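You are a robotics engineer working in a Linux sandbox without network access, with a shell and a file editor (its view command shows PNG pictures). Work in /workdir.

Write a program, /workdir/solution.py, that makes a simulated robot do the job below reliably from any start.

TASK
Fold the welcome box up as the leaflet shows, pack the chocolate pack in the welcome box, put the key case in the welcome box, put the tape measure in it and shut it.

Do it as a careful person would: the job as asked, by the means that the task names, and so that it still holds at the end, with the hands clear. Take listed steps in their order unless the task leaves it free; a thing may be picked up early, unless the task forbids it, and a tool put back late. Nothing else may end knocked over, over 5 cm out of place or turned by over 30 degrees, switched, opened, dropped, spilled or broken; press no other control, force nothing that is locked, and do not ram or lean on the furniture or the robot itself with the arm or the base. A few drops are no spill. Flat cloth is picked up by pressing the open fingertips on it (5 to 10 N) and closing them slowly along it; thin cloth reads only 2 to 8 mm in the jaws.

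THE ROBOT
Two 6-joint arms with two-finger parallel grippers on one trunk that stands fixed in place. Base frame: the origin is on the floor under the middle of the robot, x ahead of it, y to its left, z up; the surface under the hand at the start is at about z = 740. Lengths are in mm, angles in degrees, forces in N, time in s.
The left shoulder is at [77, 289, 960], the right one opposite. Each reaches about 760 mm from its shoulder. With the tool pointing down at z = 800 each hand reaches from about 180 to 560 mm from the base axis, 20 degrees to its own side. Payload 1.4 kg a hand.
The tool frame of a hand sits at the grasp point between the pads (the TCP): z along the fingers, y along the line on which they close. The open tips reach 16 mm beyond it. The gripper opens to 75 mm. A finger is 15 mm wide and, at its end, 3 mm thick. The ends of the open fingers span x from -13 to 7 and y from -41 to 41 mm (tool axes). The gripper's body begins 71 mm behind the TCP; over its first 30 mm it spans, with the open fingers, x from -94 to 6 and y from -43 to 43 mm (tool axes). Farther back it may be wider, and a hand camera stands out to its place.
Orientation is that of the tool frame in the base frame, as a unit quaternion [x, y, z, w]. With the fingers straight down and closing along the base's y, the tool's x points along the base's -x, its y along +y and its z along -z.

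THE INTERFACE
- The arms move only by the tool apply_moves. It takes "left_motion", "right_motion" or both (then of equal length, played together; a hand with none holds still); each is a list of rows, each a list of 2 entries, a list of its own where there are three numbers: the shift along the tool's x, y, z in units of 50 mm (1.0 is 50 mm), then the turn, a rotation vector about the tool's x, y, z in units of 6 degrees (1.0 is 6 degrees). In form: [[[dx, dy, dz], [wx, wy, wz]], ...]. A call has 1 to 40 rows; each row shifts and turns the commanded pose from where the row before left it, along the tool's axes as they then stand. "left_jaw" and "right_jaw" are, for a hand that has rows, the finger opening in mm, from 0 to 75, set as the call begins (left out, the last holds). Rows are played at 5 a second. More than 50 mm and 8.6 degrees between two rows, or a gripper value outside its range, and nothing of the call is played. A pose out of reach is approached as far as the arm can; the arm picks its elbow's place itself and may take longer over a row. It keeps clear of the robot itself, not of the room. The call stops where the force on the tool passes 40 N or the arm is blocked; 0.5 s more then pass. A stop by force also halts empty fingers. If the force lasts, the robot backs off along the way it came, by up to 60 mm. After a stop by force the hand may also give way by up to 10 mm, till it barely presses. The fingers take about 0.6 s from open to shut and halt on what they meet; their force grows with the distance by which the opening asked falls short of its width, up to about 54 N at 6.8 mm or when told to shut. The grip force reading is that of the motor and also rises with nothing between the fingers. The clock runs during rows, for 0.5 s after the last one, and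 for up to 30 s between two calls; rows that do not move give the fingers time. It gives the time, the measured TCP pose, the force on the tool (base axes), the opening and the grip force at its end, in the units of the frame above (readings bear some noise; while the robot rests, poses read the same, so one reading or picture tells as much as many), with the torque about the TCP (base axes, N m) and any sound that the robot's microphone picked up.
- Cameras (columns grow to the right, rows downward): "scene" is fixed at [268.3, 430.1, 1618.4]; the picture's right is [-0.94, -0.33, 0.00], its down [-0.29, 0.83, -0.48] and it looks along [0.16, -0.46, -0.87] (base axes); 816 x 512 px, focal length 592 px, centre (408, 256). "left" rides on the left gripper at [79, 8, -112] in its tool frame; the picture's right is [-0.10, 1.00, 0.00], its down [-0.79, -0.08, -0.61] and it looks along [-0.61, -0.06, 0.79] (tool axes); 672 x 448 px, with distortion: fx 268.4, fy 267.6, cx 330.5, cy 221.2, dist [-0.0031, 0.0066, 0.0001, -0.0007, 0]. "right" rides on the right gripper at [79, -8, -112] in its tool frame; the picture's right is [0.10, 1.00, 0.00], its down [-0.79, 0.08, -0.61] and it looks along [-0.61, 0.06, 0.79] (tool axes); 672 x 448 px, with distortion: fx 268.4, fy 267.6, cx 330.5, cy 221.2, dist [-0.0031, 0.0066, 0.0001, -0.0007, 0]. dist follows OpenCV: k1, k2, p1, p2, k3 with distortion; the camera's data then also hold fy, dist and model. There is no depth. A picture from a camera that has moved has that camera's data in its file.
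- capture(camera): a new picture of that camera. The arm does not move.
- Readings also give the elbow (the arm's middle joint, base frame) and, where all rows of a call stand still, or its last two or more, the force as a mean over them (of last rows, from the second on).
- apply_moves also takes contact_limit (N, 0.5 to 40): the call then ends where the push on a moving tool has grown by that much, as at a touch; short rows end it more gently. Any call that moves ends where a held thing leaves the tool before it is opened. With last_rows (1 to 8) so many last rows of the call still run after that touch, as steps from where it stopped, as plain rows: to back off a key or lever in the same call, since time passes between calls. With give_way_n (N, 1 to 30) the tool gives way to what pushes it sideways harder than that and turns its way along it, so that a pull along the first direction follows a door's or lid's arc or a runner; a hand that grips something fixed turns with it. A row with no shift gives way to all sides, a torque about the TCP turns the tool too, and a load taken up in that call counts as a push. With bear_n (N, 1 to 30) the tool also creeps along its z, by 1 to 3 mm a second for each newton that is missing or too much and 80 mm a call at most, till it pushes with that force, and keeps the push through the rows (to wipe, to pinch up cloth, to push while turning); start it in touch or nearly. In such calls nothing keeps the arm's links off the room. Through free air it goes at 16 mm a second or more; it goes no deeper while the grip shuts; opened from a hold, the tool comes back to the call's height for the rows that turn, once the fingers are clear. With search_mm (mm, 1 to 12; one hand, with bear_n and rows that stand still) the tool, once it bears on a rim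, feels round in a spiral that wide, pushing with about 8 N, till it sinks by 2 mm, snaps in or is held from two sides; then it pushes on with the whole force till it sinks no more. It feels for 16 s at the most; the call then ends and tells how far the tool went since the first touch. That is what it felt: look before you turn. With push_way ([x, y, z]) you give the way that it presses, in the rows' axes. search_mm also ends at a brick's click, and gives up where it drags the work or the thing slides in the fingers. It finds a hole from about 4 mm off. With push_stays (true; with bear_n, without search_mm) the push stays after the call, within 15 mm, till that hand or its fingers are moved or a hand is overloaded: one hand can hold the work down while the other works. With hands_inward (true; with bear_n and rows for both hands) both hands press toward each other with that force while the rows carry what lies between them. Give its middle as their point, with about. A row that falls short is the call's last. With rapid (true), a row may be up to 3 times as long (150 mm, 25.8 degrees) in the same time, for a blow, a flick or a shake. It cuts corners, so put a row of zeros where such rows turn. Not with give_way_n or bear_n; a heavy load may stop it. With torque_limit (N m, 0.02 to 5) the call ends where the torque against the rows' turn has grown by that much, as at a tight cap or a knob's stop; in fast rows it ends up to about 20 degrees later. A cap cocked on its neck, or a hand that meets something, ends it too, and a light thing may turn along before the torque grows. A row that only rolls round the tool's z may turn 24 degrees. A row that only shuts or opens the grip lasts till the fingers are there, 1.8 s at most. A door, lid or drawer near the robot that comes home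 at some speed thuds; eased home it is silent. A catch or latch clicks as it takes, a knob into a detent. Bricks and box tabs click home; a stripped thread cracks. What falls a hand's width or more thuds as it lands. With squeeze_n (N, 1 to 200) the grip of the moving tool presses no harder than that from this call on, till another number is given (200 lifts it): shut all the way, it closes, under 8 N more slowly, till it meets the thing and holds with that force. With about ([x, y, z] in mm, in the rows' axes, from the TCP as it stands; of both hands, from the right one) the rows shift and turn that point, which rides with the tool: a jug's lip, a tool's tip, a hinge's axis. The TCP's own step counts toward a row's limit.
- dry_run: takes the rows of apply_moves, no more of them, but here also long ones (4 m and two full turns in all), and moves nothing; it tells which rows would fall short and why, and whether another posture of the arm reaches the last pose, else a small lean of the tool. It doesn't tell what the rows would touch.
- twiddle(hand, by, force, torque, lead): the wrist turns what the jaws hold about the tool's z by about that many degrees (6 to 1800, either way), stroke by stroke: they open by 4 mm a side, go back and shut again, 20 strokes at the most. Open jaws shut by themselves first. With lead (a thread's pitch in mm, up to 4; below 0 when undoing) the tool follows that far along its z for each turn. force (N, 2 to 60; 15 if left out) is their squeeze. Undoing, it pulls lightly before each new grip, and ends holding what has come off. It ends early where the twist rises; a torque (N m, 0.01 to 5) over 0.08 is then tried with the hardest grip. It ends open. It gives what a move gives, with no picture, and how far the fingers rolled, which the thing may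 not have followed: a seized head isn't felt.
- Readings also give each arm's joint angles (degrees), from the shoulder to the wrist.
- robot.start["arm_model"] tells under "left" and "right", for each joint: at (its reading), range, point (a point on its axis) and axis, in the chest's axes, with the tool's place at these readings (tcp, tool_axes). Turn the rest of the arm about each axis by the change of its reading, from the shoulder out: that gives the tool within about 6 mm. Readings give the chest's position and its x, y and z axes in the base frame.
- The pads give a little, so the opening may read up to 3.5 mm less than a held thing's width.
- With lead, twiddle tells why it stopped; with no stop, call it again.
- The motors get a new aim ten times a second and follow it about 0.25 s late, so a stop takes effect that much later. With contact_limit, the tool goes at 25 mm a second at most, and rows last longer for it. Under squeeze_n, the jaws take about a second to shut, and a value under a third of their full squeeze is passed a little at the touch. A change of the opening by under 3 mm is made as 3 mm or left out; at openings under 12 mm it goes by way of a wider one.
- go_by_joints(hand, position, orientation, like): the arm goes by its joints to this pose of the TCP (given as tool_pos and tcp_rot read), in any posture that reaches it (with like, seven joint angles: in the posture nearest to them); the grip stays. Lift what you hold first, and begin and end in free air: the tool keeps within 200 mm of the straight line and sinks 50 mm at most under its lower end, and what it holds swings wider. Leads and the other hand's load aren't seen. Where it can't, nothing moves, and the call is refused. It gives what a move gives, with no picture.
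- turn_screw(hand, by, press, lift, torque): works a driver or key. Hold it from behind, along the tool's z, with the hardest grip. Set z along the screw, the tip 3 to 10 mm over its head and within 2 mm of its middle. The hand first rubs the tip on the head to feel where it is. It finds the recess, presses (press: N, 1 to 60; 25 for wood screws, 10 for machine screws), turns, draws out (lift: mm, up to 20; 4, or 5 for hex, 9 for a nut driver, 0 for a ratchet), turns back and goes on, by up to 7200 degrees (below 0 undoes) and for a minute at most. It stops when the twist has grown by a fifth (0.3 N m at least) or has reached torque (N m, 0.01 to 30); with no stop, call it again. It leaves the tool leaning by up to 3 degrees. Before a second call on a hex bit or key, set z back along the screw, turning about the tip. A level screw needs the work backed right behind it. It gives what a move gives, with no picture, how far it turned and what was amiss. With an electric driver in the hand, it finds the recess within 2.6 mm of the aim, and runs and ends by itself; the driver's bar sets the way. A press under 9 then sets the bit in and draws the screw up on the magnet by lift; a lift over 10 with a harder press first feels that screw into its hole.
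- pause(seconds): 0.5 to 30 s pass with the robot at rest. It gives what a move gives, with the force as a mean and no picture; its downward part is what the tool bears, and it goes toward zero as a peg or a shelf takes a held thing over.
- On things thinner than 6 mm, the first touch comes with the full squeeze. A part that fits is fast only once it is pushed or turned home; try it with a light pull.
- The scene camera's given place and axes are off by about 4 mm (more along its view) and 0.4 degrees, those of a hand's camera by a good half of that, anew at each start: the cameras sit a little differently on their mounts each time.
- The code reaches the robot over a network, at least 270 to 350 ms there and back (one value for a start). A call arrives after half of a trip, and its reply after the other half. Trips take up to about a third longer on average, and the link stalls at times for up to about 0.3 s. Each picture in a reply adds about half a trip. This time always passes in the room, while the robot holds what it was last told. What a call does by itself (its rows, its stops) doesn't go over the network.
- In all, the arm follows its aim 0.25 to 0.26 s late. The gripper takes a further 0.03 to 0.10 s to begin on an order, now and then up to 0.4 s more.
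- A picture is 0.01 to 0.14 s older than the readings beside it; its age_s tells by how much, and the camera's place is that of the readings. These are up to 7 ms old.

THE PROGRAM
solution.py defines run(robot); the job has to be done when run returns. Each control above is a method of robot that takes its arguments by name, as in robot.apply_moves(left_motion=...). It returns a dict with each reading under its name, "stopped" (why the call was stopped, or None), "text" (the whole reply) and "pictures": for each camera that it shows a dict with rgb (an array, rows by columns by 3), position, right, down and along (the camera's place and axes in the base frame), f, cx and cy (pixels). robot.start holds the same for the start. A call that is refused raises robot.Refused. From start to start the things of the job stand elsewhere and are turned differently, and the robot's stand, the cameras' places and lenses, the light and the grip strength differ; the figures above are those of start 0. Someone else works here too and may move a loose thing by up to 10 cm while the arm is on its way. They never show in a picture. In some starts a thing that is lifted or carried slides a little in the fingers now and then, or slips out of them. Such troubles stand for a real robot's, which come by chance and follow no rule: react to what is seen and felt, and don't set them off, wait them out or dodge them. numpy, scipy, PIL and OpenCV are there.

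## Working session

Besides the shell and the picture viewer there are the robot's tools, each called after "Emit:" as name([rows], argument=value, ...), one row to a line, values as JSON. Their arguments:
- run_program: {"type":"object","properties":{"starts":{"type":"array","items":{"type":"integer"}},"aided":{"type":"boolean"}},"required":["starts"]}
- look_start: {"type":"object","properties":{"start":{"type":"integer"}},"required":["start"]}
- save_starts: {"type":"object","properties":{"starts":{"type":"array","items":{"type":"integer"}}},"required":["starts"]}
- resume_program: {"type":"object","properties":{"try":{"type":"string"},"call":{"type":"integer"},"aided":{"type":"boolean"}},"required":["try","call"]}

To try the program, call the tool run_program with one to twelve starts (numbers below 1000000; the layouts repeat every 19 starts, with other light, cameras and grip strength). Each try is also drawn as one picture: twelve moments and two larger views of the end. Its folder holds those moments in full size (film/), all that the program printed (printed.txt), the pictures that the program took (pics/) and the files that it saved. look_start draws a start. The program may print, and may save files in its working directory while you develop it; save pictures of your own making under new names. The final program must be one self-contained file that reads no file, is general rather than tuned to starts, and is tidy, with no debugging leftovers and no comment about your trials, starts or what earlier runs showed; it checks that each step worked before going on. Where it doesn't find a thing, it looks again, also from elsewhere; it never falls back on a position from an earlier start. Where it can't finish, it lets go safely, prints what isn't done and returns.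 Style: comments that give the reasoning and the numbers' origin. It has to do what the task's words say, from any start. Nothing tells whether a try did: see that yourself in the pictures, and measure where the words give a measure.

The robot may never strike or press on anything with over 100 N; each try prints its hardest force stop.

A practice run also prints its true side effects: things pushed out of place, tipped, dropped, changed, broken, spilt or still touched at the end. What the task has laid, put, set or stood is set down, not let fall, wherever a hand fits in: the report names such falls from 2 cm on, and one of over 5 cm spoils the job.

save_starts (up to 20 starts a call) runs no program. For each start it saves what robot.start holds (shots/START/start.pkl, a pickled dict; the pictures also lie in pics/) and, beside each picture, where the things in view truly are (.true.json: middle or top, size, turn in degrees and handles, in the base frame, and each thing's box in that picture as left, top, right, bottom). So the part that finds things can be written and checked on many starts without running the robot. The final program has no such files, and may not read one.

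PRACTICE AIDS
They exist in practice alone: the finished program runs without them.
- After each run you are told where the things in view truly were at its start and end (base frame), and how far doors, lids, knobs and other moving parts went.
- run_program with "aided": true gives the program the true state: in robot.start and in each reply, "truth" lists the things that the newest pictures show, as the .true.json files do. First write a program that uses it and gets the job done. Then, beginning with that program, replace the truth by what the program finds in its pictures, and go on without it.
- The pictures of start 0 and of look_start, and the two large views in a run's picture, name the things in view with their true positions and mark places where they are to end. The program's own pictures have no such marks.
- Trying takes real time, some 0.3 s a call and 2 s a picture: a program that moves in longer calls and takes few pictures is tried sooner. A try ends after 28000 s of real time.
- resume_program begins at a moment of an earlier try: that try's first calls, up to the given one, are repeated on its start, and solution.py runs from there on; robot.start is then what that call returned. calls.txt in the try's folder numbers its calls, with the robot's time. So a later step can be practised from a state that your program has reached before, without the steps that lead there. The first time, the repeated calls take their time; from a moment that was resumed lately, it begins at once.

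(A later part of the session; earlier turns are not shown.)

```bash
cd /workdir; awk '{printf "%s:%s:%s ", $1,$2,substr($4,1,1)}' runs/117_start2036/calls.txt | fold -w 220; echo; tail -3 runs/117_start2036/calls.txt; ls runs/117_start2036/pics | grep png | tr '\n' ' '; cat dev/dbg.py | head -80
```

```text
1:0.9:g 2:1.9:g 3:5.2:a 4:5.5:c 5:10.2:a 6:10.5:c 7:13.3:a 8:13.6:c 9:17.8:a 10:18.1:c 11:21.1:a 12:21.4:c 13:24.4:a 14:24.7:c 15:27.1:a 16:27.4:c 17:30.7:a 18:30.9:c 19:34.4:a 20:37.6:a 21:37.9:c 22:40.7:a 23:41.0:c 24:
45.2:a 25:45.5:c 26:48.3:a 27:48.6:c 28:51.6:a 29:51.9:c 30:54.3:a 31:54.6:c 32:58.2:a 33:58.5:c 34:62.9:a 35:63.2:c 36:66.0:a 37:66.3:c 38:66.9:c 39:69.4:a 40:69.7:c 41:74.8:a 42:75.1:c 43:76.5:a 44:77.5:a 45:78.7:a 46:
79.7:a 47:80.9:a 48:85.9:a 49:87.1:a 50:91.2:a 51:92.2:a 52:93.2:a 53:94.2:a 54:95.4:a 55:97.0:a 56:99.0:a 57:100.4:a 58:100.7:c 59:105.7:a 60:106.0:c 61:107.4:a 62:108.5:a 63:109.5:a 64:110.7:a 65:111.9:a 66:117.1:a 67:
118.3:a 68:121.5:a 69:122.6:a 70:123.6:a 71:124.6:a 72:126.0:a 73:127.8:a 74:129.8:a 75:131.2:a 76:131.5:c 77:135.0:a 78:136.2:a 79:137.2:a 80:138.2:a 81:139.2:a 82:140.8:a 83:142.5:a 84:148.1:a 85:150.1:a 86:153.6:a 87:
153.9:c 88:154.3:c 89:158.0:a 90:159.2:a 91:160.4:a 92:162.2:a 93:165.4:a 94:166.7:a 95:167.7:a 96:168.7:a 97:169.7:a 98:170.9:a 99:172.1:a 100:173.1:a 101:176.4:a 102:180.2:p 103:181.8:a 104:183.8:a 105:185.6:a 106:187.
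6:a 107:193.7:a 108:201.4:p 109:204.5:a 110:206.5:a 111:207.9:a 112:211.2:a 113:213.2:a 114:218.0:a 115:219.2:a 116:232.0:p 117:235.6:a 118:237.4:a 119:239.9:a 120:243.3:a 121:243.6:c 122:244.1:c 123:249.0:a 124:252.2:a 
125:253.8:a 126:256.0:a 127:258.4:a 128:260.0:a 129:262.0:a 130:263.6:a 131:265.0:a 132:268.4:a 133:269.6:a 134:271.6:a 135:276.9:a 136:277.9:a 137:290.7:p 138:294.1:a 139:296.2:a 140:298.2:a 141:302.4:a 142:305.9:a 143:
306.1:c 144:306.6:c 145:310.3:a 146:311.9:a 147:313.8:a 148:317.0:a 149:318.6:a 150:320.0:a 151:325.9:a 152:326.2:c 153:326.6:c 154:330.4:a 155:332.0:a 156:334.0:a 157:336.2:a 158:337.9:a 159:339.3:a 160:342.7:a 161:343.
0:c 162:343.5:c 163:347.1:a 164:348.9:a 165:350.1:a 166:351.9:a 167:355.1:a 168:357.4:a 169:360.6:a 170:369.4:p 171:372.4:a 172:374.7:a 173:377.4:a 174:386.2:p 175:388.9:a 176:390.7:a 177:392.6:a 178:394.4:a 179:397.9:a 
180:398.2:c 181:398.7:c 182:401.2:a 183:401.5:c 184:402.0:c 185:404.6:a 186:407.8:a 187:409.4:a 188:410.6:a 189:412.5:a 190:415.7:a 191:417.9:a 192:421.2:a 193:430.0:p 194:433.0:a 195:435.3:a 196:437.9:a 197:446.7:p 198:
449.3:a 199:451.1:a 200:453.0:a 201:454.8:a 202:458.2:a 203:458.5:c 204:459.0:c 205:461.5:a 206:461.8:c 207:462.3:c 208:464.9:a 209:468.2:a 210:470.0:a 211:472.2:a 212:473.8:a 213:475.9:a 214:478.7:p 215:480.1:a 216:481.
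6:a 217:483.3:a 218:486.7:a 219:487.0:c 220:487.5:c 221:491.1:a 222:492.8:a 223:494.0:a 224:495.8:a 225:499.1:a 226:500.3:a 227:501.4:a 228:502.4:a 229:503.4:a 230:504.7:a 231:505.9:a 232:506.9:a 233:508.9:a 234:512.7:p 
235:514.3:a 236:516.3:a 237:518.1:a 238:520.0:a 239:524.0:a 240:529.8:p 241:531.8:a 242:533.2:a 243:534.6:a 244:536.9:a 245:538.2:a 246:541.1:a 247:542.7:a 248:544.1:a 249:545.4:a 250:546.6:a 251:547.8:a 252:549.5:a 253:
550.7:a 254:552.4:a 255:553.5:a 256:554.8:a 257:556.6:a 258:557.8:a 259:558.8:a 260:560.5:a 261:562.9:a 262:565.0:a 263:566.0:a 264:567.6:a 265:570.0:a 266:571.4:a 267:573.0:a 268:575.6:a 269:577.5:a 270:579.0:a 271:581.
3:a 272:583.1:a 273:585.1:a 274:587.1:a 275:589.1:a 276:590.5:a 277:592.3:a 278:595.8:a 279:596.8:g 280:597.8:g 281:598.0:c 282:598.5:c 283:602.2:a 284:603.8:a 285:605.0:a 286:606.6:a 287:609.5:a 288:618.2:p 289:620.3:a 
290:621.9:a 291:623.7:a 292:627.2:a 293:627.5:c 294:627.9:c 295:631.6:a 296:633.2:a 297:634.4:a 298:636.2:a 299:639.4:a 300:640.6:a 301:641.6:a 302:642.7:a 303:643.7:a 304:644.9:a 305:646.1:a 306:647.1:a 307:649.1:a 308:
652.9:p 309:654.5:a 310:656.5:a 311:658.4:a 312:660.2:a 313:664.2:a 314:670.0:p 315:672.0:a 316:674.2:a 317:675.6:a 318:677.7:a 319:679.1:a 320:681.9:a 321:683.5:a 322:684.9:a 323:686.2:a 324:687.4:a 325:688.6:a 326:689.
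8:a 327:691.1:a 328:692.4:a 329:693.6:a 330:694.8:a 331:696.5:a 332:697.8:a 333:698.8:a 334:701.2:a 335:703.0:a 336:705.0:a 337:706.6:a 338:709.0:a 339:710.4:a 340:712.0:a 341:714.4:a 342:716.2:a 343:717.6:a 344:720.4:a 
345:722.0:a 346:723.5:a 347:730.7:a 348:732.9:a 349:734.3:a 350:736.1:a 351:738.3:a 352:740.1:a 353:742.1:a 354:744.1:a 355:745.5:a 356:747.3:a 357:750.8:a 358:751.8:g 359:752.8:g 360:753.1:c 361:753.5:c 362:759.9:a 363:
760.2:c 364:761.6:a 365:762.6:a 366:763.6:a 367:764.6:a 368:765.8:a 369:771.0:a 370:772.2:a 371:779.5:a 372:782.0:a 373:783.0:a 374:784.0:a 375:785.4:a 376:787.2:a 377:789.0:a 378:792.5:a 379:792.8:c 380:793.2:c 381:795.
7:a 382:800.4:a 383:800.7:c 384:802.1:a 385:803.1:a 386:804.3:a 387:809.8:a 388:811.0:a 389:818.2:a 390:819.9:a 391:820.9:a 392:821.9:a 393:822.9:a 394:824.3:a 395:826.1:a 396:827.7:a 397:831.2:a 398:831.5:c 399:831.9:c 
400:834.6:a 401:841.9:a 402:842.2:c 403:843.6:a 404:844.6:a 405:845.6:a 406:846.8:a 407:851.8:a 408:853.0:a 409:860.5:a 410:864.5:a 411:865.5:a 412:866.5:a 413:867.5:a 414:869.0:a 415:870.8:a 416:872.2:a 417:875.6:a 418:
876.0:c 419:876.4:c 420:878.8:a 421:880.9:a 422:882.7:a 423:884.9:a 424:888.0:a 425:890.9:a 426:892.9:a 427:900.7:p 428:902.7:a 429:904.7:a 430:912.5:p 431:914.5:a 432:916.1:a 433:917.7:a 434:919.1:a 435:922.0:a 436:922.
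3:c 437:922.8:c 438:925.9:a 439:927.1:a 440:929.0:a 441:930.2:a 442:931.4:a 443:932.6:a 444:933.8:a 445:935.1:a 446:947.9:p 447:949.6:a 448:951.8:a 449:955.3:a 450:955.5:c 451:956.0:c 452:959.8:a 453:961.4:a 454:963.8:a 
455:967.0:a 456:975.8:p 457:977.4:a 458:979.0:a 459:980.6:a 460:984.1:a 461:984.4:c 462:984.9:c 463:989.7:a 464:994.0:a 465:995.7:a 466:996.7:a 467:997.9:a 468:999.0:a 469:1000.3:a 470:1001.7:a 471:1005.0:a 472:1008.2:a 
473:1008.5:c 474:1009.0:c 475:1011.1:a 476:1012.2:a 477:1025.1:p 478:1026.5:a 479:1028.3:a 480:1031.8:a 481:1032.8:g 482:1033.8:g 483:1034.1:c 484:1034.6:c 485:1037.0:a 
483 1034.1 s capture
484 1034.6 s capture
485 1037.0 s apply_moves
000_left.png 000_right.png 000_scene.png 005_scene.png 007_left.png 010_left.png 012_left.png 015_left.png 017_left.png 020_left.png 022_left.png 026_right.png 029_right.png 031_right.png 034_right.png 036_right.png 039_right.png 041_right.png 044_right.png 046_left.png 047_scene.png 049_left.png 052_left.png 072_left.png 075_left.png 095_left.png 108_left.png 109_right.png 149_left.png 150_right.png 175_left.png 176_right.png 185_left.png 186_right.png 195_left.png 196_right.png 217_left.png 218_right.png 220_left.png 221_right.png 243_left.png 244_right.png 246_left.png 247_right.png 260_left.png 261_right.png 326_left.png 327_right.png 338_left.png 339_right.png 409_left.png 410_right.png 412_right.png 429_left.png 430_right.png 433_left.png 449_left.png 450_right.png 453_left.png 470_left.png 471_right.png 489_left.png 490_right.png 503_left.png 504_right.png 515_left.png 516_right.png 527_left.png 528_right.png 538_left.png 539_right.png 

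import pickle, base64, time, traceback
np.set_printoptions(precision=1, suppress=True, linewidth=200)
_LOG = open('log.txt', 'w')
def log(*a):
    print(*a, file=_LOG); _LOG.flush()
class Counting:
    def __init__(s, robot, n=0):
        s._r, s.n, s.start, s.Refused, s.truth, s.calls = robot, n, robot.start, robot.Refused, robot.start.get('truth'), []
        s.known = {t['name']: t for t in s.truth or []}; s.fresh = dict.fromkeys(s.known, n)
    def __getattr__(s, name):
        f = getattr(s._r, name)
        def call(**kw):
            s.n += 1
            r = f(**kw)
            s.truth = r.get('truth') or s.truth
            for t in r.get('truth') or []: s.known[t['name']] = t; s.fresh[t['name']] = s.n
            if r.get('stopped'): log('   #%d STOPPED' % s.n, r['stopped'], r['left_force'], r['right_force'])
            ex = [l for l in r['text'].split('\n') if not l.startswith(('time_s', 'left_', 'right_', 'left joints', 'right joints', 'chest', 'taken', 'truth', 'stopped', 'stops so far'))]
            if ex and name != 'capture': log('   #%d' % s.n, ex)
            return r
        return call
_ABB = {'front wall': 'F', 'back wall': 'B', 'lid': 'lid', 'tuck flap': 'tuck'}
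for _s in ('left', 'right'):
    for _a, _b in (('front ear', 'fe'), ('back ear', 'be'), ('outer wall', 'o'), ('wall top', 't'), ('inner wall', 'i'), ('lid wing', 'w')): _ABB[_s + ' ' + _a] = _s[0].upper() + _b
def truth(rig):
    tr = rig.robot.truth or []
    d = {_ABB[t['name'][12:]]: round(t['now']) for t in tr if 'now' in t}
    b = [t for t in tr if t['name'] == 'welcome box']
    return ' '.join('%s=%d' % (k, d[k]) for k in _ABB.values() if k in d and d[k] != 0) + (' box %d,%d,%d y%d t%d' % (*b[0]['centre'], b[0]['yaw'] + 90, b[0].get('tilt', 0)) if b else '')
def vec(v, n=0): return '(' + ','.join('%.*f' % (n, x) for x in v).replace('-0,', '0,') + ')'
def _load(self, hand):
    q = self.joints(hand)
    lag = self.arms[hand].inverse(self.command[hand], q)[0] - q - self.lead[hand]
    return np.linalg.lstsq(self.arms[hand].giving(q) / JOINT_LAG[:, None], lag / JOINT_LAG, rcond=None)[0]
Rig.load = _load
def state(rig, label='', hands=HANDS):
    B = inv(rig.belief.box()); s = ''
    for h in hands:
        w = carry(B @ rig.where(h), TIP); g = carry(B @ rig.goal[h], TIP)
        s += ' %s %s d%s F%s' % (h[0].upper(), vec(w), vec(w - g), vec(B[:3, :3] @ rig.load(h), 1))
    if rig.holder: s += ' H%s' % vec(rig.force(rig.holder))
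    log('#%d %s%s | %s' % (rig.robot.n, label, s, truth(rig)))
def snap(rig, label, *cams):
    for c in cams or ('scene',):
        r = rig.robot.capture(camera=c)['pictures'][c]
        cv2.imwrite('s%03d_%s_%s.png' % (rig.robot.n, label, c[0]), r['rgb'][..., ::-1])
    state(rig, label)
def checkpoint(rig, name, extra=None):
    d = {k: v for k, v in rig.__dict__.items() if k not in ('robot', 'reply', 'arms', 'belief', 'room')}
    if hasattr(rig, 'room'): d['_room'] = {k: v for k, v in rig.room.__dict__.items() if k != 'rig'}
    d['reply'] = {k: v for k, v in rig.reply.items() if k not in ('pictures', 'truth')}
    pickle.dump(dict(d=d, arms={h: a.__dict__ for h, a in rig.arms.items()}, belief=rig.belief.__dict__, n=rig.robot.n, extra=extra, known=rig.robot.known), open('ck_%s.pkl' % name, 'wb'))
def restore(robot):
    c = min((pickle.loads(base64.b64decode(k)) for k in CKPT), key=lambda c: abs(c['d']['reply']['time_s'] - robot.start['time_s']) + abs(np.array(c['d']['reply']['left_tool_pos']) - robot.start['left_tool_pos']).sum()); rig = Rig.__new__(Rig); rig.__dict__.update(c['d'])
    rig.robot = Counting(robot, c['n']); rig.arms = {}
    rig.robot.known = {**c.get('known', {}), **rig.robot.known}; rig.robot.fresh = {**dict.fromkeys(rig.robot.known, 0), **rig.robot.fresh}
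    for h, a in c['arms'].items():
        rig.arms[h] = Arm.__new__(Arm); rig.arms[h].__dict__.update(a)
    rig.belief = Belief(); rig.belief.__dict__.update(c['belief']); rig.extra = c['extra']
    if not isinstance(rig.clicks, dict):
        rig.clicks = rig.__dict__.pop('locked'); rig.rolling = 'left'; rig.__dict__.setdefault('seen', dict(rig.angles))
        x, _, yaw = rig.begun; ahead = max(400.0, x - 45)
        rig._room = dict(nearest=max(300.0, x - 70), turned=np.array([ahead, 0, 90 if yaw > 0 else -90]), home=np.array([ahead + 5, 0, 0]))
    if hasattr(rig, '_room'): rig.room = Workspace.__new__(Workspace); rig.room.__dict__.update(rig._room, rig=rig)
    rig.__dict__.setdefault('bearing', dict.fromkeys(HANDS, TIP)); rig.room.__dict__.setdefault('failed', {n: [] for n in ITEMS})
    rig.__dict__.setdefault('cramped', False); rig.__dict__.setdefault('laid', None); rig.__dict__.setdefault('askew', {}); rig.room.__dict__.setdefault('put_right', dict.fromkeys(ITEMS, 0))
    for a in rig.arms.values(): a.limits[2, 0] = 36
    if not hasattr(rig, 'push'): rig.push = {h: np.zeros(3) for h in HANDS}
    return rig
def true_angles(rig):
    return {t['name'][12:].replace(' wall', '').replace(' flap', '').replace('wall top', 'top').replace('lid wing', 'wing'): t['now'] for t in rig.robot.truth if 'now' in t}
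def true_box(rig):
    b = [t for t in rig.robot.truth if t['name'] == 'welcome box'][0]
    return pose([*b['centre'][:2], TABLE], turn([0, 0, b['yaw'] + 90]))
```

View /workdir/runs/117_start2036/film.png

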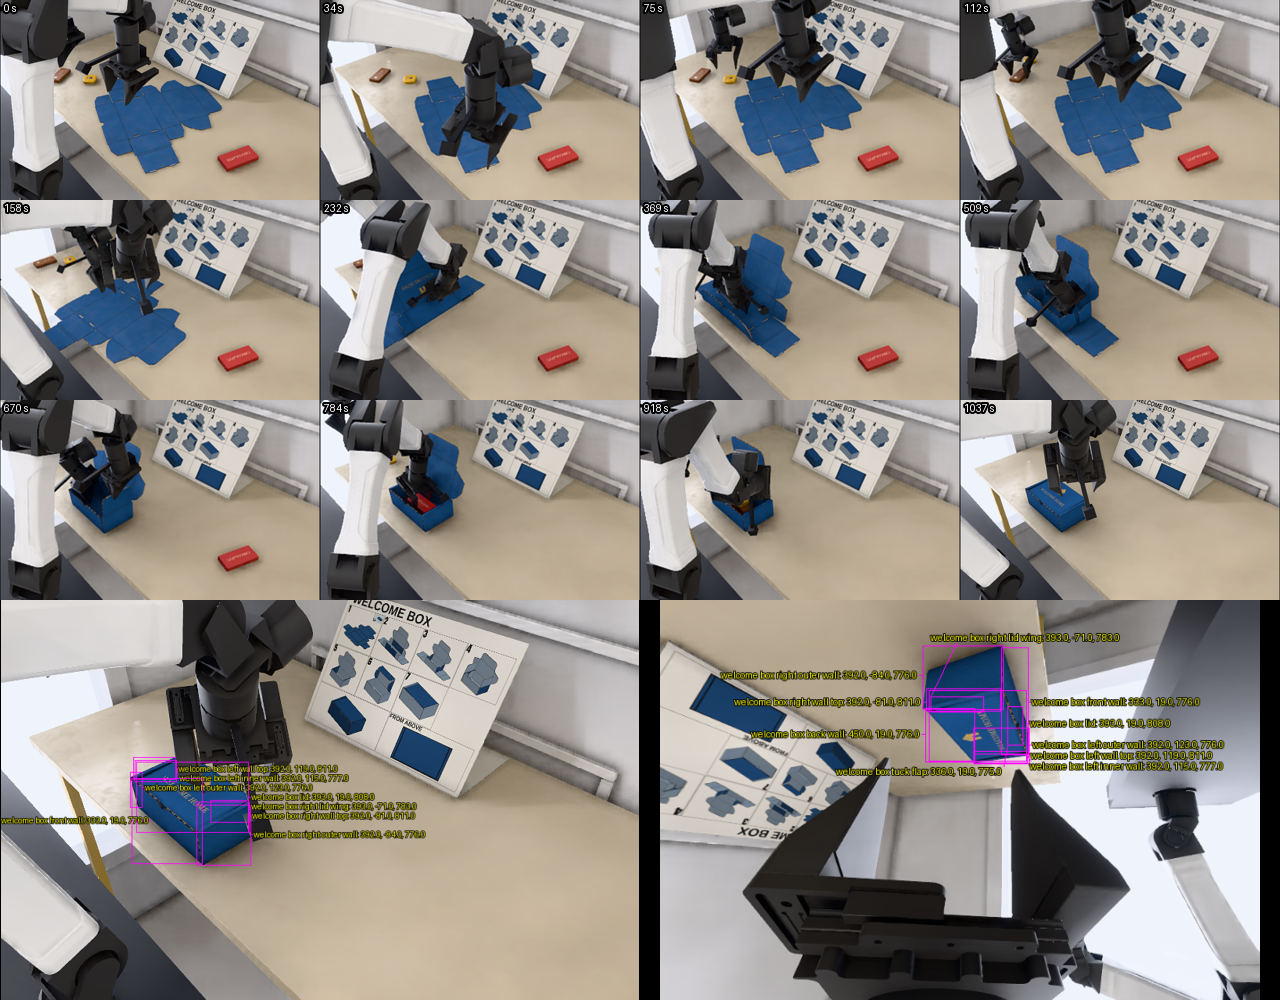

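```bash
cd /workdir; for d in runs/11[0-6]_* runs/10[7-9]_*; do [ -f $d/log.txt ] && grep -B1 -A1 "STOPPED.*force" $d/log.txt | cut -c1-230 | sed "s|^|${d#runs/} |"; done | head -120
```

```text
116_start2024 #247 roll 150 L (21,89,26) d(-13,1,-7) F(4.3,-1.4,-5.6) H(-1,0,20) | F=85 B=85 Lfe=90 Lbe=90 Lo=90 Lt=93 Li=59 Rfe=88 Rbe=86 box 410,2,741 y0 t0
116_start2024    #250 STOPPED stopped in row 2 (right hand): the force on the tool passed its limit at 40 N (the readings are from after the stop); the commanded pose is now the measured one [-0.3, -1.1, 0.2] [0.2, -0.5, 0.1]
116_start2024    #255 ['heard: click, click']
116_start2025 #243 roll 150 L (21,88,26) d(-13,0,-7) F(3.0,-0.6,-4.2) H(-2,-1,21) | F=86 B=85 Lfe=90 Lbe=90 Lo=90 Lt=94 Li=58 Rfe=88 Rbe=88 box 398,4,741 y-2 t0
116_start2025    #245 STOPPED stopped in row 2 (right hand): the force on the tool passed its limit at 40 N (the readings are from after the stop); the commanded pose is now the measured one [0.8, 0.3, -0.2] [0.0, -0.1, 0.1]
116_start2025    #250 STOPPED stopped in row 3 (left hand): the held thing left the tool; the commanded pose is now the measured one [-0.3, -0.6, -0.3] [0.8, 0.0, 0.2]
116_start2026 #318 roll 150 R (23,-89,26) d(-11,-1,-7) F(2.4,0.9,-3.9) H(1,0,16) | F=88 Lfe=90 Lbe=90 Lo=90 Lt=90 Li=89 Rfe=90 Rbe=90 Ro=90 Rt=100 Ri=54 box 403,4,741 y-1 t0
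116_start2026    #320 STOPPED stopped in row 2 (left hand): the force on the tool passed its limit at 40 N (the readings are from after the stop); the commanded pose is now the measured one [0.2, 0.0, 0.5] [0.7, -0.5, -0.3]
116_start2026    #325 STOPPED stopped in row 3 (right hand): the held thing left the tool; the commanded pose is now the measured one [0.1, 0.0, 0.1] [0.4, 0.7, -0.7]
116_start2029 #246 roll 150 L (21,88,26) d(-13,-1,-7) F(3.4,-0.8,-4.9) H(-1,-1,20) | F=85 B=85 Lfe=90 Lbe=90 Lo=90 Lt=92 Li=60 Rfe=91 Rbe=86 box 407,1,741 y-1 t0
116_start2029    #248 STOPPED stopped in row 2 (right hand): the force on the tool passed its limit at 40 N (the readings are from after the stop); the commanded pose is now the measured one [0.6, -0.3, 0.2] [-0.6, -0.4, 0.7]
116_start2029    #250 STOPPED stopped in row 2 (left hand): the held thing left the tool; the commanded pose is now the measured one [0.1, 0.5, 0.5] [0.0, 0.5, 0.6]
116_start2030 #319 roll 150 R (22,-89,25) d(-12,-1,-9) F(0.4,0.2,-0.2) H(-1,1,18) | F=88 Lfe=90 Lbe=90 Lo=90 Lt=90 Li=89 Rfe=90 Rbe=90 Ro=90 Rt=100 Ri=52 box 402,6,741 y0 t0
116_start2030    #322 STOPPED stopped in row 2 (left hand): the force on the tool passed its limit at 40 N (the readings are from after the stop); the commanded pose is now the measured one [0.2, 0.9, -1.0] [-0.7, -0.5, 0.7]
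116_start2030    #326 STOPPED stopped in row 3 (right hand): the held thing left the tool; the commanded pose is now the measured one [0.4, -0.4, 0.0] [0.6, -0.4, -0.5]
116_start2030 #328 squeezed 14 8.5 50 R (30,-98,23) d(-4,1,5) F(5.5,0.5,-15.1) H(1,0,9) | F=88 Lfe=90 Lbe=90 Lo=90 Lt=90 Li=89 Rfe=90 Rbe=90 Ro=90 Rt=74 Ri=107 box 406,11,741 y1 t0
116_start2030    #329 STOPPED stopped in row 1 (right hand): the force on the tool passed its limit at 42 N (the readings are from after the stop); the commanded pose is now the measured one [0.4, 0.9, -0.6] [0.1, 0.2, -0.2]
116_start2030    #329 ['heard: click, click']
116_start2031 #308 roll 150 R (26,-90,27) d(-8,-2,-6) F(1.5,1.0,-3.3) H(0,-1,18) | F=88 Lfe=90 Lbe=90 Lo=90 Lt=91 Li=89 Rfe=90 Rbe=90 Ro=89 Rt=98 Ri=53 box 409,0,741 y-2 t0
116_start2031    #311 STOPPED stopped in row 2 (left hand): the force on the tool passed its limit at 40 N (the readings are from after the stop); the commanded pose is now the measured one [0.9, -0.7, 0.2] [-0.5, -1.8, 0.3]
116_start2031    #315 STOPPED stopped in row 4 (right hand): the held thing left the tool; the commanded pose is now the measured one [-0.1, 0.2, -0.4] [-0.2, 0.4, -0.2]
```

```bash
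cd /workdir; for s in 2036 2034 2033; do echo $s; awk 'NR>1{printf "%s:%.1f%s ", $1,$2-p,($4=="apply_moves"?"":substr($4,1,1))} {p=$2}' runs/117_start$s/calls.txt | tr ' ' '\n' | awk -F: '$1>=200 && $1<=362' | tr '\n' ' ' | fold -w 220; echo; done
```

```text
2036
200:1.9 201:1.8 202:3.4 203:0.3c 204:0.5c 205:2.5 206:0.3c 207:0.5c 208:2.6 209:3.3 210:1.8 211:2.2 212:1.6 213:2.1 214:2.8p 215:1.4 216:1.5 217:1.7 218:3.4 219:0.3c 220:0.5c 221:3.6 222:1.7 223:1.2 224:1.8 225:3.3 226:1
.2 227:1.1 228:1.0 229:1.0 230:1.3 231:1.2 232:1.0 233:2.0 234:3.8p 235:1.6 236:2.0 237:1.8 238:1.9 239:4.0 240:5.8p 241:2.0 242:1.4 243:1.4 244:2.3 245:1.3 246:2.9 247:1.6 248:1.4 249:1.3 250:1.2 251:1.2 252:1.7 253:1.2
 254:1.7 255:1.1 256:1.3 257:1.8 258:1.2 259:1.0 260:1.7 261:2.4 262:2.1 263:1.0 264:1.6 265:2.4 266:1.4 267:1.6 268:2.6 269:1.9 270:1.5 271:2.3 272:1.8 273:2.0 274:2.0 275:2.0 276:1.4 277:1.8 278:3.5 279:1.0g 280:1.0g 2
81:0.2c 282:0.5c 283:3.7 284:1.6 285:1.2 286:1.6 287:2.9 288:8.7p 289:2.1 290:1.6 291:1.8 292:3.5 293:0.3c 294:0.4c 295:3.7 296:1.6 297:1.2 298:1.8 299:3.2 300:1.2 301:1.0 302:1.1 303:1.0 304:1.2 305:1.2 306:1.0 307:2.0 
308:3.8p 309:1.6 310:2.0 311:1.9 312:1.8 313:4.0 314:5.8p 315:2.0 316:2.2 317:1.4 318:2.1 319:1.4 320:2.8 321:1.6 322:1.4 323:1.3 324:1.2 325:1.2 326:1.2 327:1.3 328:1.3 329:1.2 330:1.2 331:1.7 332:1.3 333:1.0 334:2.4 33
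5:1.8 336:2.0 337:1.6 338:2.4 339:1.4 340:1.6 341:2.4 342:1.8 343:1.4 344:2.8 345:1.6 346:1.5 347:7.2 348:2.2 349:1.4 350:1.8 351:2.2 352:1.8 353:2.0 354:2.0 355:1.4 356:1.8 357:3.5 358:1.0g 359:1.0g 360:0.3c 361:0.4c 36
2:6.4 
2034
200:3.4 201:0.3c 202:0.5c 203:3.9 204:1.6 205:1.2 206:1.8 207:3.2 208:1.3 209:1.0 210:1.0 211:1.2 212:1.2 213:1.0 214:2.0 215:4.0p 216:1.6 217:2.0 218:1.8 219:1.9 220:4.0 221:5.8p 222:2.0 223:1.5 224:1.3 225:2.1 226:1.4 
227:2.9 228:1.6 229:1.4 230:1.2 231:1.2 232:1.3 233:1.2 234:1.7 235:1.6 236:1.7 237:1.2 238:1.8 239:1.3 240:0.9 241:2.5 242:2.0 243:1.4 244:2.0 245:2.2 246:2.0 247:2.0 248:2.0 249:1.4 250:1.8 251:3.4 252:1.0g 253:1.0g 25
4:0.3c 255:0.6c 256:3.7 257:1.7 258:1.2 259:1.6 260:2.9 261:8.8p 262:2.1 263:1.5 264:1.9 265:3.4 266:0.3c 267:0.5c 268:3.7 269:1.6 270:1.2 271:1.8 272:3.2 273:1.3 274:1.1 275:1.0 276:1.2 277:1.3 278:1.1 279:2.1 280:3.8p 
281:1.6 282:2.1 283:1.8 284:1.8 285:4.0 286:5.9p 287:2.0 288:1.4 289:1.4 290:2.1 291:1.4 292:2.8 293:1.7 294:1.4 295:1.2 296:1.3 297:1.2 298:1.7 299:1.2 300:1.8 301:1.3 302:1.2 303:1.2 304:1.7 305:1.2 306:1.1 307:1.8 308
:2.0 309:2.1 310:1.5 311:2.8 312:1.6 313:1.7 314:2.8 315:1.8 316:1.6 317:2.2 318:1.8 319:2.0 320:1.8 321:2.0 322:2.0 323:1.4 324:1.8 325:3.5 326:1.0g 327:1.0g 328:0.3c 329:0.5c 330:6.4 331:0.4c 332:3.8 333:0.3c 334:2.6 3
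35:0.3c 336:1.4 337:1.0 338:1.0 339:1.0 340:1.2 341:5.0 342:1.2 343:7.4 344:2.3 345:1.0 346:1.0 347:1.1 348:1.4 349:1.8 350:2.0 351:3.4 352:0.3c 353:0.5c 354:2.4 355:4.8 356:0.3c 357:1.4 358:1.0 359:1.0 360:1.2 361:5.4 3
62:1.2 
2033
200:1.2 201:1.8 202:3.4 203:2.2 204:3.3 205:8.8p 206:3.1 207:2.2 208:2.6 209:8.8p 210:2.7 211:1.8 212:1.8 213:1.8 214:3.4 215:0.3c 216:0.5c 217:2.6 218:0.3c 219:0.5c 220:2.6 221:3.4 222:1.8 223:2.2 224:1.6 225:2.0 226:2.
8p 227:1.5 228:1.6 229:1.6 230:3.5 231:0.2c 232:0.5c 233:3.7 234:1.6 235:1.2 236:1.8 237:3.3 238:1.2 239:1.0 240:1.2 241:1.3 242:1.0 243:2.1 244:3.8p 245:1.6 246:2.0 247:1.8 248:1.8 249:4.0 250:5.9p 251:2.0 252:1.8 253:1
.4 254:2.1 255:1.4 256:2.8 257:1.6 258:1.4 259:1.3 260:1.2 261:1.2 262:1.2 263:1.3 264:1.8 265:1.2 266:1.3 267:1.6 268:1.2 269:1.0 270:2.6 271:2.0 272:1.4 273:2.0 274:1.8 275:1.8 276:2.0 277:2.0 278:1.5 279:1.9 280:3.4 2
81:1.0g 282:1.0g 283:0.3c 284:0.5c 285:3.7 286:1.8 287:1.2 288:1.6 289:2.9 290:8.8p 291:2.0 292:1.6 293:1.8 294:3.5 295:0.3c 296:0.4c 297:3.7 298:1.6 299:1.2 300:2.0 301:3.3 302:1.2 303:1.0 304:1.2 305:1.2 306:1.0 307:2.
0 308:3.8p 309:1.7 310:2.0 311:1.8 312:1.8 313:4.0 314:5.8p 315:2.2 316:1.5 317:1.4 318:2.0 319:1.4 320:3.0 321:1.6 322:1.5 323:1.1 324:1.3 325:1.2 326:1.4 327:1.2 328:1.3 329:1.3 330:1.2 331:1.5 332:1.2 333:1.1 334:2.6 
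335:2.3 336:1.2 337:1.4 338:2.0 339:2.0 340:2.0 341:2.0 342:2.1 343:1.5 344:1.8 345:3.4 346:1.0g 347:1.0g 348:0.3c 349:0.5c 350:5.2 351:0.3c 352:1.4 353:1.2 354:5.2 355:1.3 356:7.3 357:1.6 358:1.0 359:1.0 360:1.0 361:1.4
 362:1.6 
```

```bash
cd /workdir; cat > solution.py <<'E'
def run(robot):
    print(robot.start["text"][:2500])
    robot.capture(camera="right"); robot.capture(camera="left"); robot.capture(camera="scene")
E
```

```text
(no output)
```

Emit:
resume_program(try="117_start2036", call=347)

```text
start 2036: the program ran to its end; ended at 732 s after 3 calls; force stops 3, the hardest at 84 N; side effects: welcome box is still touched; welcome box right side is still touched; welcome box right inner is still touched; picture: runs/118_start2036/film.png
truly, at the start (base frame, mm): welcome box middle [471.0, -100.0, 741.0], turned -112.0 degrees; chocolate pack middle [559.0, -461.0, 748.0], turned 159.0 degrees; welcome box inside top [475.0, -101.0, 743.0], turned -112.0 degrees; key case middle [399.0, 314.0, 748.0], turned -151.0 degrees; tape measure middle [472.0, 198.0, 748.0], turned -135.0 degrees; welcome box right front ear middle [338.0, -182.0, 741.0], turned to -0.0 degrees (shut 90.0, open 0.0); welcome box right outer wall middle [418.0, -227.0, 741.0], turned to -0.0 degrees (shut 90.0, open 0.0); welcome box right wall top middle [404.0, -262.0, 741.0], turned to -0.0 degrees (shut 90.0, open 0.0); welcome box right inner wall middle [390.0, -297.0, 741.0], turned to -0.0 degrees (shut 90.0, open 0.0); welcome box front wall middle [385.0, -64.0, 741.0], turned to 0.0 degrees (shut 90.0, open 0.0); welcome box left front ear middle [434.0, 52.0, 741.0], turned to -0.0 degrees (shut 90.0, open 0.0); welcome box right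 back ear middle [508.0, -252.0, 741.0], turned to -0.0 degrees (shut 90.0, open 0.0); welcome box back wall middle [558.0, -136.0, 741.0], turned to -0.0 degrees (shut 90.0, open 0.0); welcome box left outer wall middle [524.0, 28.0, 741.0], turned to -0.0 degrees (shut 90.0, open 0.0); welcome box left wall top middle [538.0, 63.0, 741.0], turned to -0.0 degrees (shut 90.0, open 0.0); welcome box left inner wall middle [552.0, 97.0, 741.0], turned to 0.0 degrees (shut 90.0, open 0.0)
truly, at the end (base frame, mm): welcome box middle [402.0, 11.0, 741.0], turned -90.0 degrees; chocolate pack middle [559.0, -461.0, 748.0], turned 159.0 degrees; welcome box right outer wall middle [402.0, -93.0, 776.0], turned to 89.9 degrees (shut 90.0, open 0.0); welcome box right inner wall middle [402.0, -86.0, 779.0], turned to 108.0 degrees (shut 90.0, open 0.0); welcome box right back ear middle [436.0, -89.0, 776.0], turned to 89.6 degrees (shut 90.0, open 0.0); welcome box right wall top middle [402.0, -89.0, 812.0], turned to 72.1 degrees (shut 90.0, open 0.0); welcome box left inner wall middle [402.0, 107.0, 777.0], turned to 89.3 degrees (shut 90.0, open 0.0); welcome box right front ear middle [368.0, -89.0, 776.0], turned to 89.6 degrees (shut 90.0, open 0.0); welcome box left front ear middle [367.0, 111.0, 776.0], turned to 89.5 degrees (shut 90.0, open 0.0); welcome box left outer wall middle [401.0, 114.0, 776.0], turned to 89.6 degrees (shut 90.0, open 0.0); welcome box left wall top middle [401.0, 111.0, 811.0], turned to 90.1 degrees (shut 90.0, open 0.0); welcome box front wall middle [341.0, 11.0, 776.0], turned to 87.5 degrees (shut 90.0, open 0.0); welcome box back wall middle [462.0, 11.0, 776.0], turned to 87.4 degrees (shut 90.0, open 0.0); welcome box right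 lid wing middle [481.0, -106.0, 866.0], turned to 10.1 degrees (shut 90.0, open 0.0); welcome box lid middle [485.0, 11.0, 864.0], turned to -18.6 degrees (shut 90.0, open 0.0); welcome box left lid wing middle [484.0, 129.0, 864.0], turned to 0.0 degrees (shut 90.0, open 0.0)
truly, parts that move: welcome box right front ear turns from 90 (shut) to 0 (open) degrees: -0 at the start, -17.7 to 154.4 on the way, 89.6 at the end; welcome box right outer wall turns from 90 (shut) to 0 (open) degrees: -0 at the start, -0.5 to 90.4 on the way, 89.9 at the end; welcome box right wall top turns from 90 (shut) to 0 (open) degrees: -0 at the start, -0 to 99.6 on the way, 72.1 at the end; welcome box right inner wall turns from 90 (shut) to 0 (open) degrees: -0 at the start, -6.9 to 111.3 on the way, 108 at the end; welcome box front wall turns from 90 (shut) to 0 (open) degrees: 0 at the start, 0 to 142.9 on the way, 87.5 at the end; welcome box left front ear turns from 90 (shut) to 0 (open) degrees: -0 at the start, -17.7 to 150 on the way, 89.5 at the end; welcome box right back ear turns from 90 (shut) to 0 (open) degrees: -0 at the start, -27.8 to 148.3 on the way, 89.6 at the end; welcome box back wall turns from 90 (shut) to 0 (open) degrees: -0 at the start, -0 to 146.5 on the way, 87.4 at the end
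time_s: 730.7
left_tool_pos: [385.5, 80.0, 753.4]
left_tcp_rot: [0.006, 0.981, -0.04, 0.19]
left_force: [0.6, 0.4, 15.2]
left_mean force: [-0.64, 0.54, 14.88]
left_torque: [-0.01, -0.05, 0.02]
left_grip_width: 0.0
left_grip_force: 0.1
left_joint angles: [34.2, 34.6, 0.0, 116.3, 8.3, 98.2, 31.9]
left_elbow: [200.2, 204.9, 1177.0]
right_tool_pos: [415.3, -88.6, 774.7]
right_tcp_rot: [0.013, 0.924, -0.008, 0.381]
right_force: [0.1, 0.6, -0.2]
right_mean force: [-0.01, 0.06, 0.05]
right_torque: [-0.03, 0.0, 0.01]
right_grip_width: 9.5
right_grip_force: 1.7
right_joint angles: [38.6, 30.3, 0.0, 127.9, -15.2, 117.3, 30.9]
right_elbow: [180.1, -203.9, 1188.0]
right joints allow a turn about the tool's z of: [90.0, -150.0]
chest position: [0.0, -0.0, 960.1]
chest axes: [[1.0, 0.0, 0.0002], [0.0, 1.0, 0.0], [-0.0002, 0.0, 1.0]]
stops so far: 3, the hardest at 84 N
```

```bash
cd /workdir; cp dev/final_117.py solution.py
```

```text
(no output)
```

```bash
cd /workdir; grep -h -o "limit at [0-9]* N" runs/*/log.txt | sort | uniq -c | sort -k4 -n; for f in $(grep -l -E "limit at (4[3-9]|[5-9][0-9]|1[0-9][0-9]) N" runs/*/log.txt | tail -14); do grep -B2 -A2 -E "STOPPED.*limit at (4[3-9]|[5-9][0-9]|1[0-9][0-9]) N" $f | cut -c1-210 | sed "s|^|$(echo $f | cut -d/ -f2) |"; done
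```

```text
     32 limit at 40 N
      3 limit at 42 N
      2 limit at 45 N
      2 limit at 64 N
      2 limit at 69 N
040_start2 #259 shut w9.2 L (27,92,17) d(2,-7,2) F(0.2,0.5,-12.6) | F=88 B=89 Lfe=99 Lbe=99 Lt=129 Li=44 Lw=1 Rfe=90 Ro=90 Rt=95 Ri=85 box 399,9,741 y10 t0
040_start2      {'left outer': -0.0, 'left top': 128.6, 'left inner': 44.4, 'right outer': 89.6, 'right top': 94.8, 'right inner': 85.3, 'front': 87.9, 'back': 89.1}
040_start2    #260 STOPPED stopped in row 2 (left hand): the force on the tool passed its limit at 69 N (the readings are from after the stop); the commanded pose is now the measured one
040_start2 #260 press L (26,91,10) d(0,0,0) F(0.0,0.0,0.0) | F=88 B=89 Lfe=104 Lbe=104 Lt=142 Li=39 Rfe=90 Ro=90 Rt=94 Ri=85 box 400,9,742 y10 t0
040_start2      {'left outer': -0.0, 'left top': 141.9, 'left inner': 39.1, 'right outer': 89.6, 'right top': 94.0, 'right inner': 85.4, 'front': 87.9, 'back': 89.4}
055_start2 #113 inspected |  box 374,61,742 y-88 t0
055_start2 >> folding the front wall
055_start2    #117 STOPPED stopped in row 4 (left hand): the force on the tool passed its limit at 45 N (the readings are from after the stop); the commanded pose is now the measured one
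055_start2 SNAG stopped in row 4 (left hand): the force on the tool passed its limit at 45 N (the readings are from after the stop); the commanded pose is now the measured one
055_start2 #125 inspected |  box 375,58,742 y-86 t0
066_start0    #75 left tape measure fit 0.52 at (635,95,14) err (68,-26,16)
066_start0    #77 left tape measure fit 0.77 at (607,105,-4) err (40,-15,-2)
066_start0    #78 STOPPED stopped in row 12 (left hand): the force on the tool passed its limit at 64 N (the readings are from after the stop); the commanded pose is now the measured one [0.4, 0.7, -0.5] [0.6, 1.2, 0.7]
066_start0 SNAG stopped in row 12 (left hand): the force on the tool passed its limit at 64 N (the readings are from after the stop); the commanded pose is now the measured one
066_start0    #83 left tape measure fit 0.85 at (583,116,-4) err (16,-5,-3)
```

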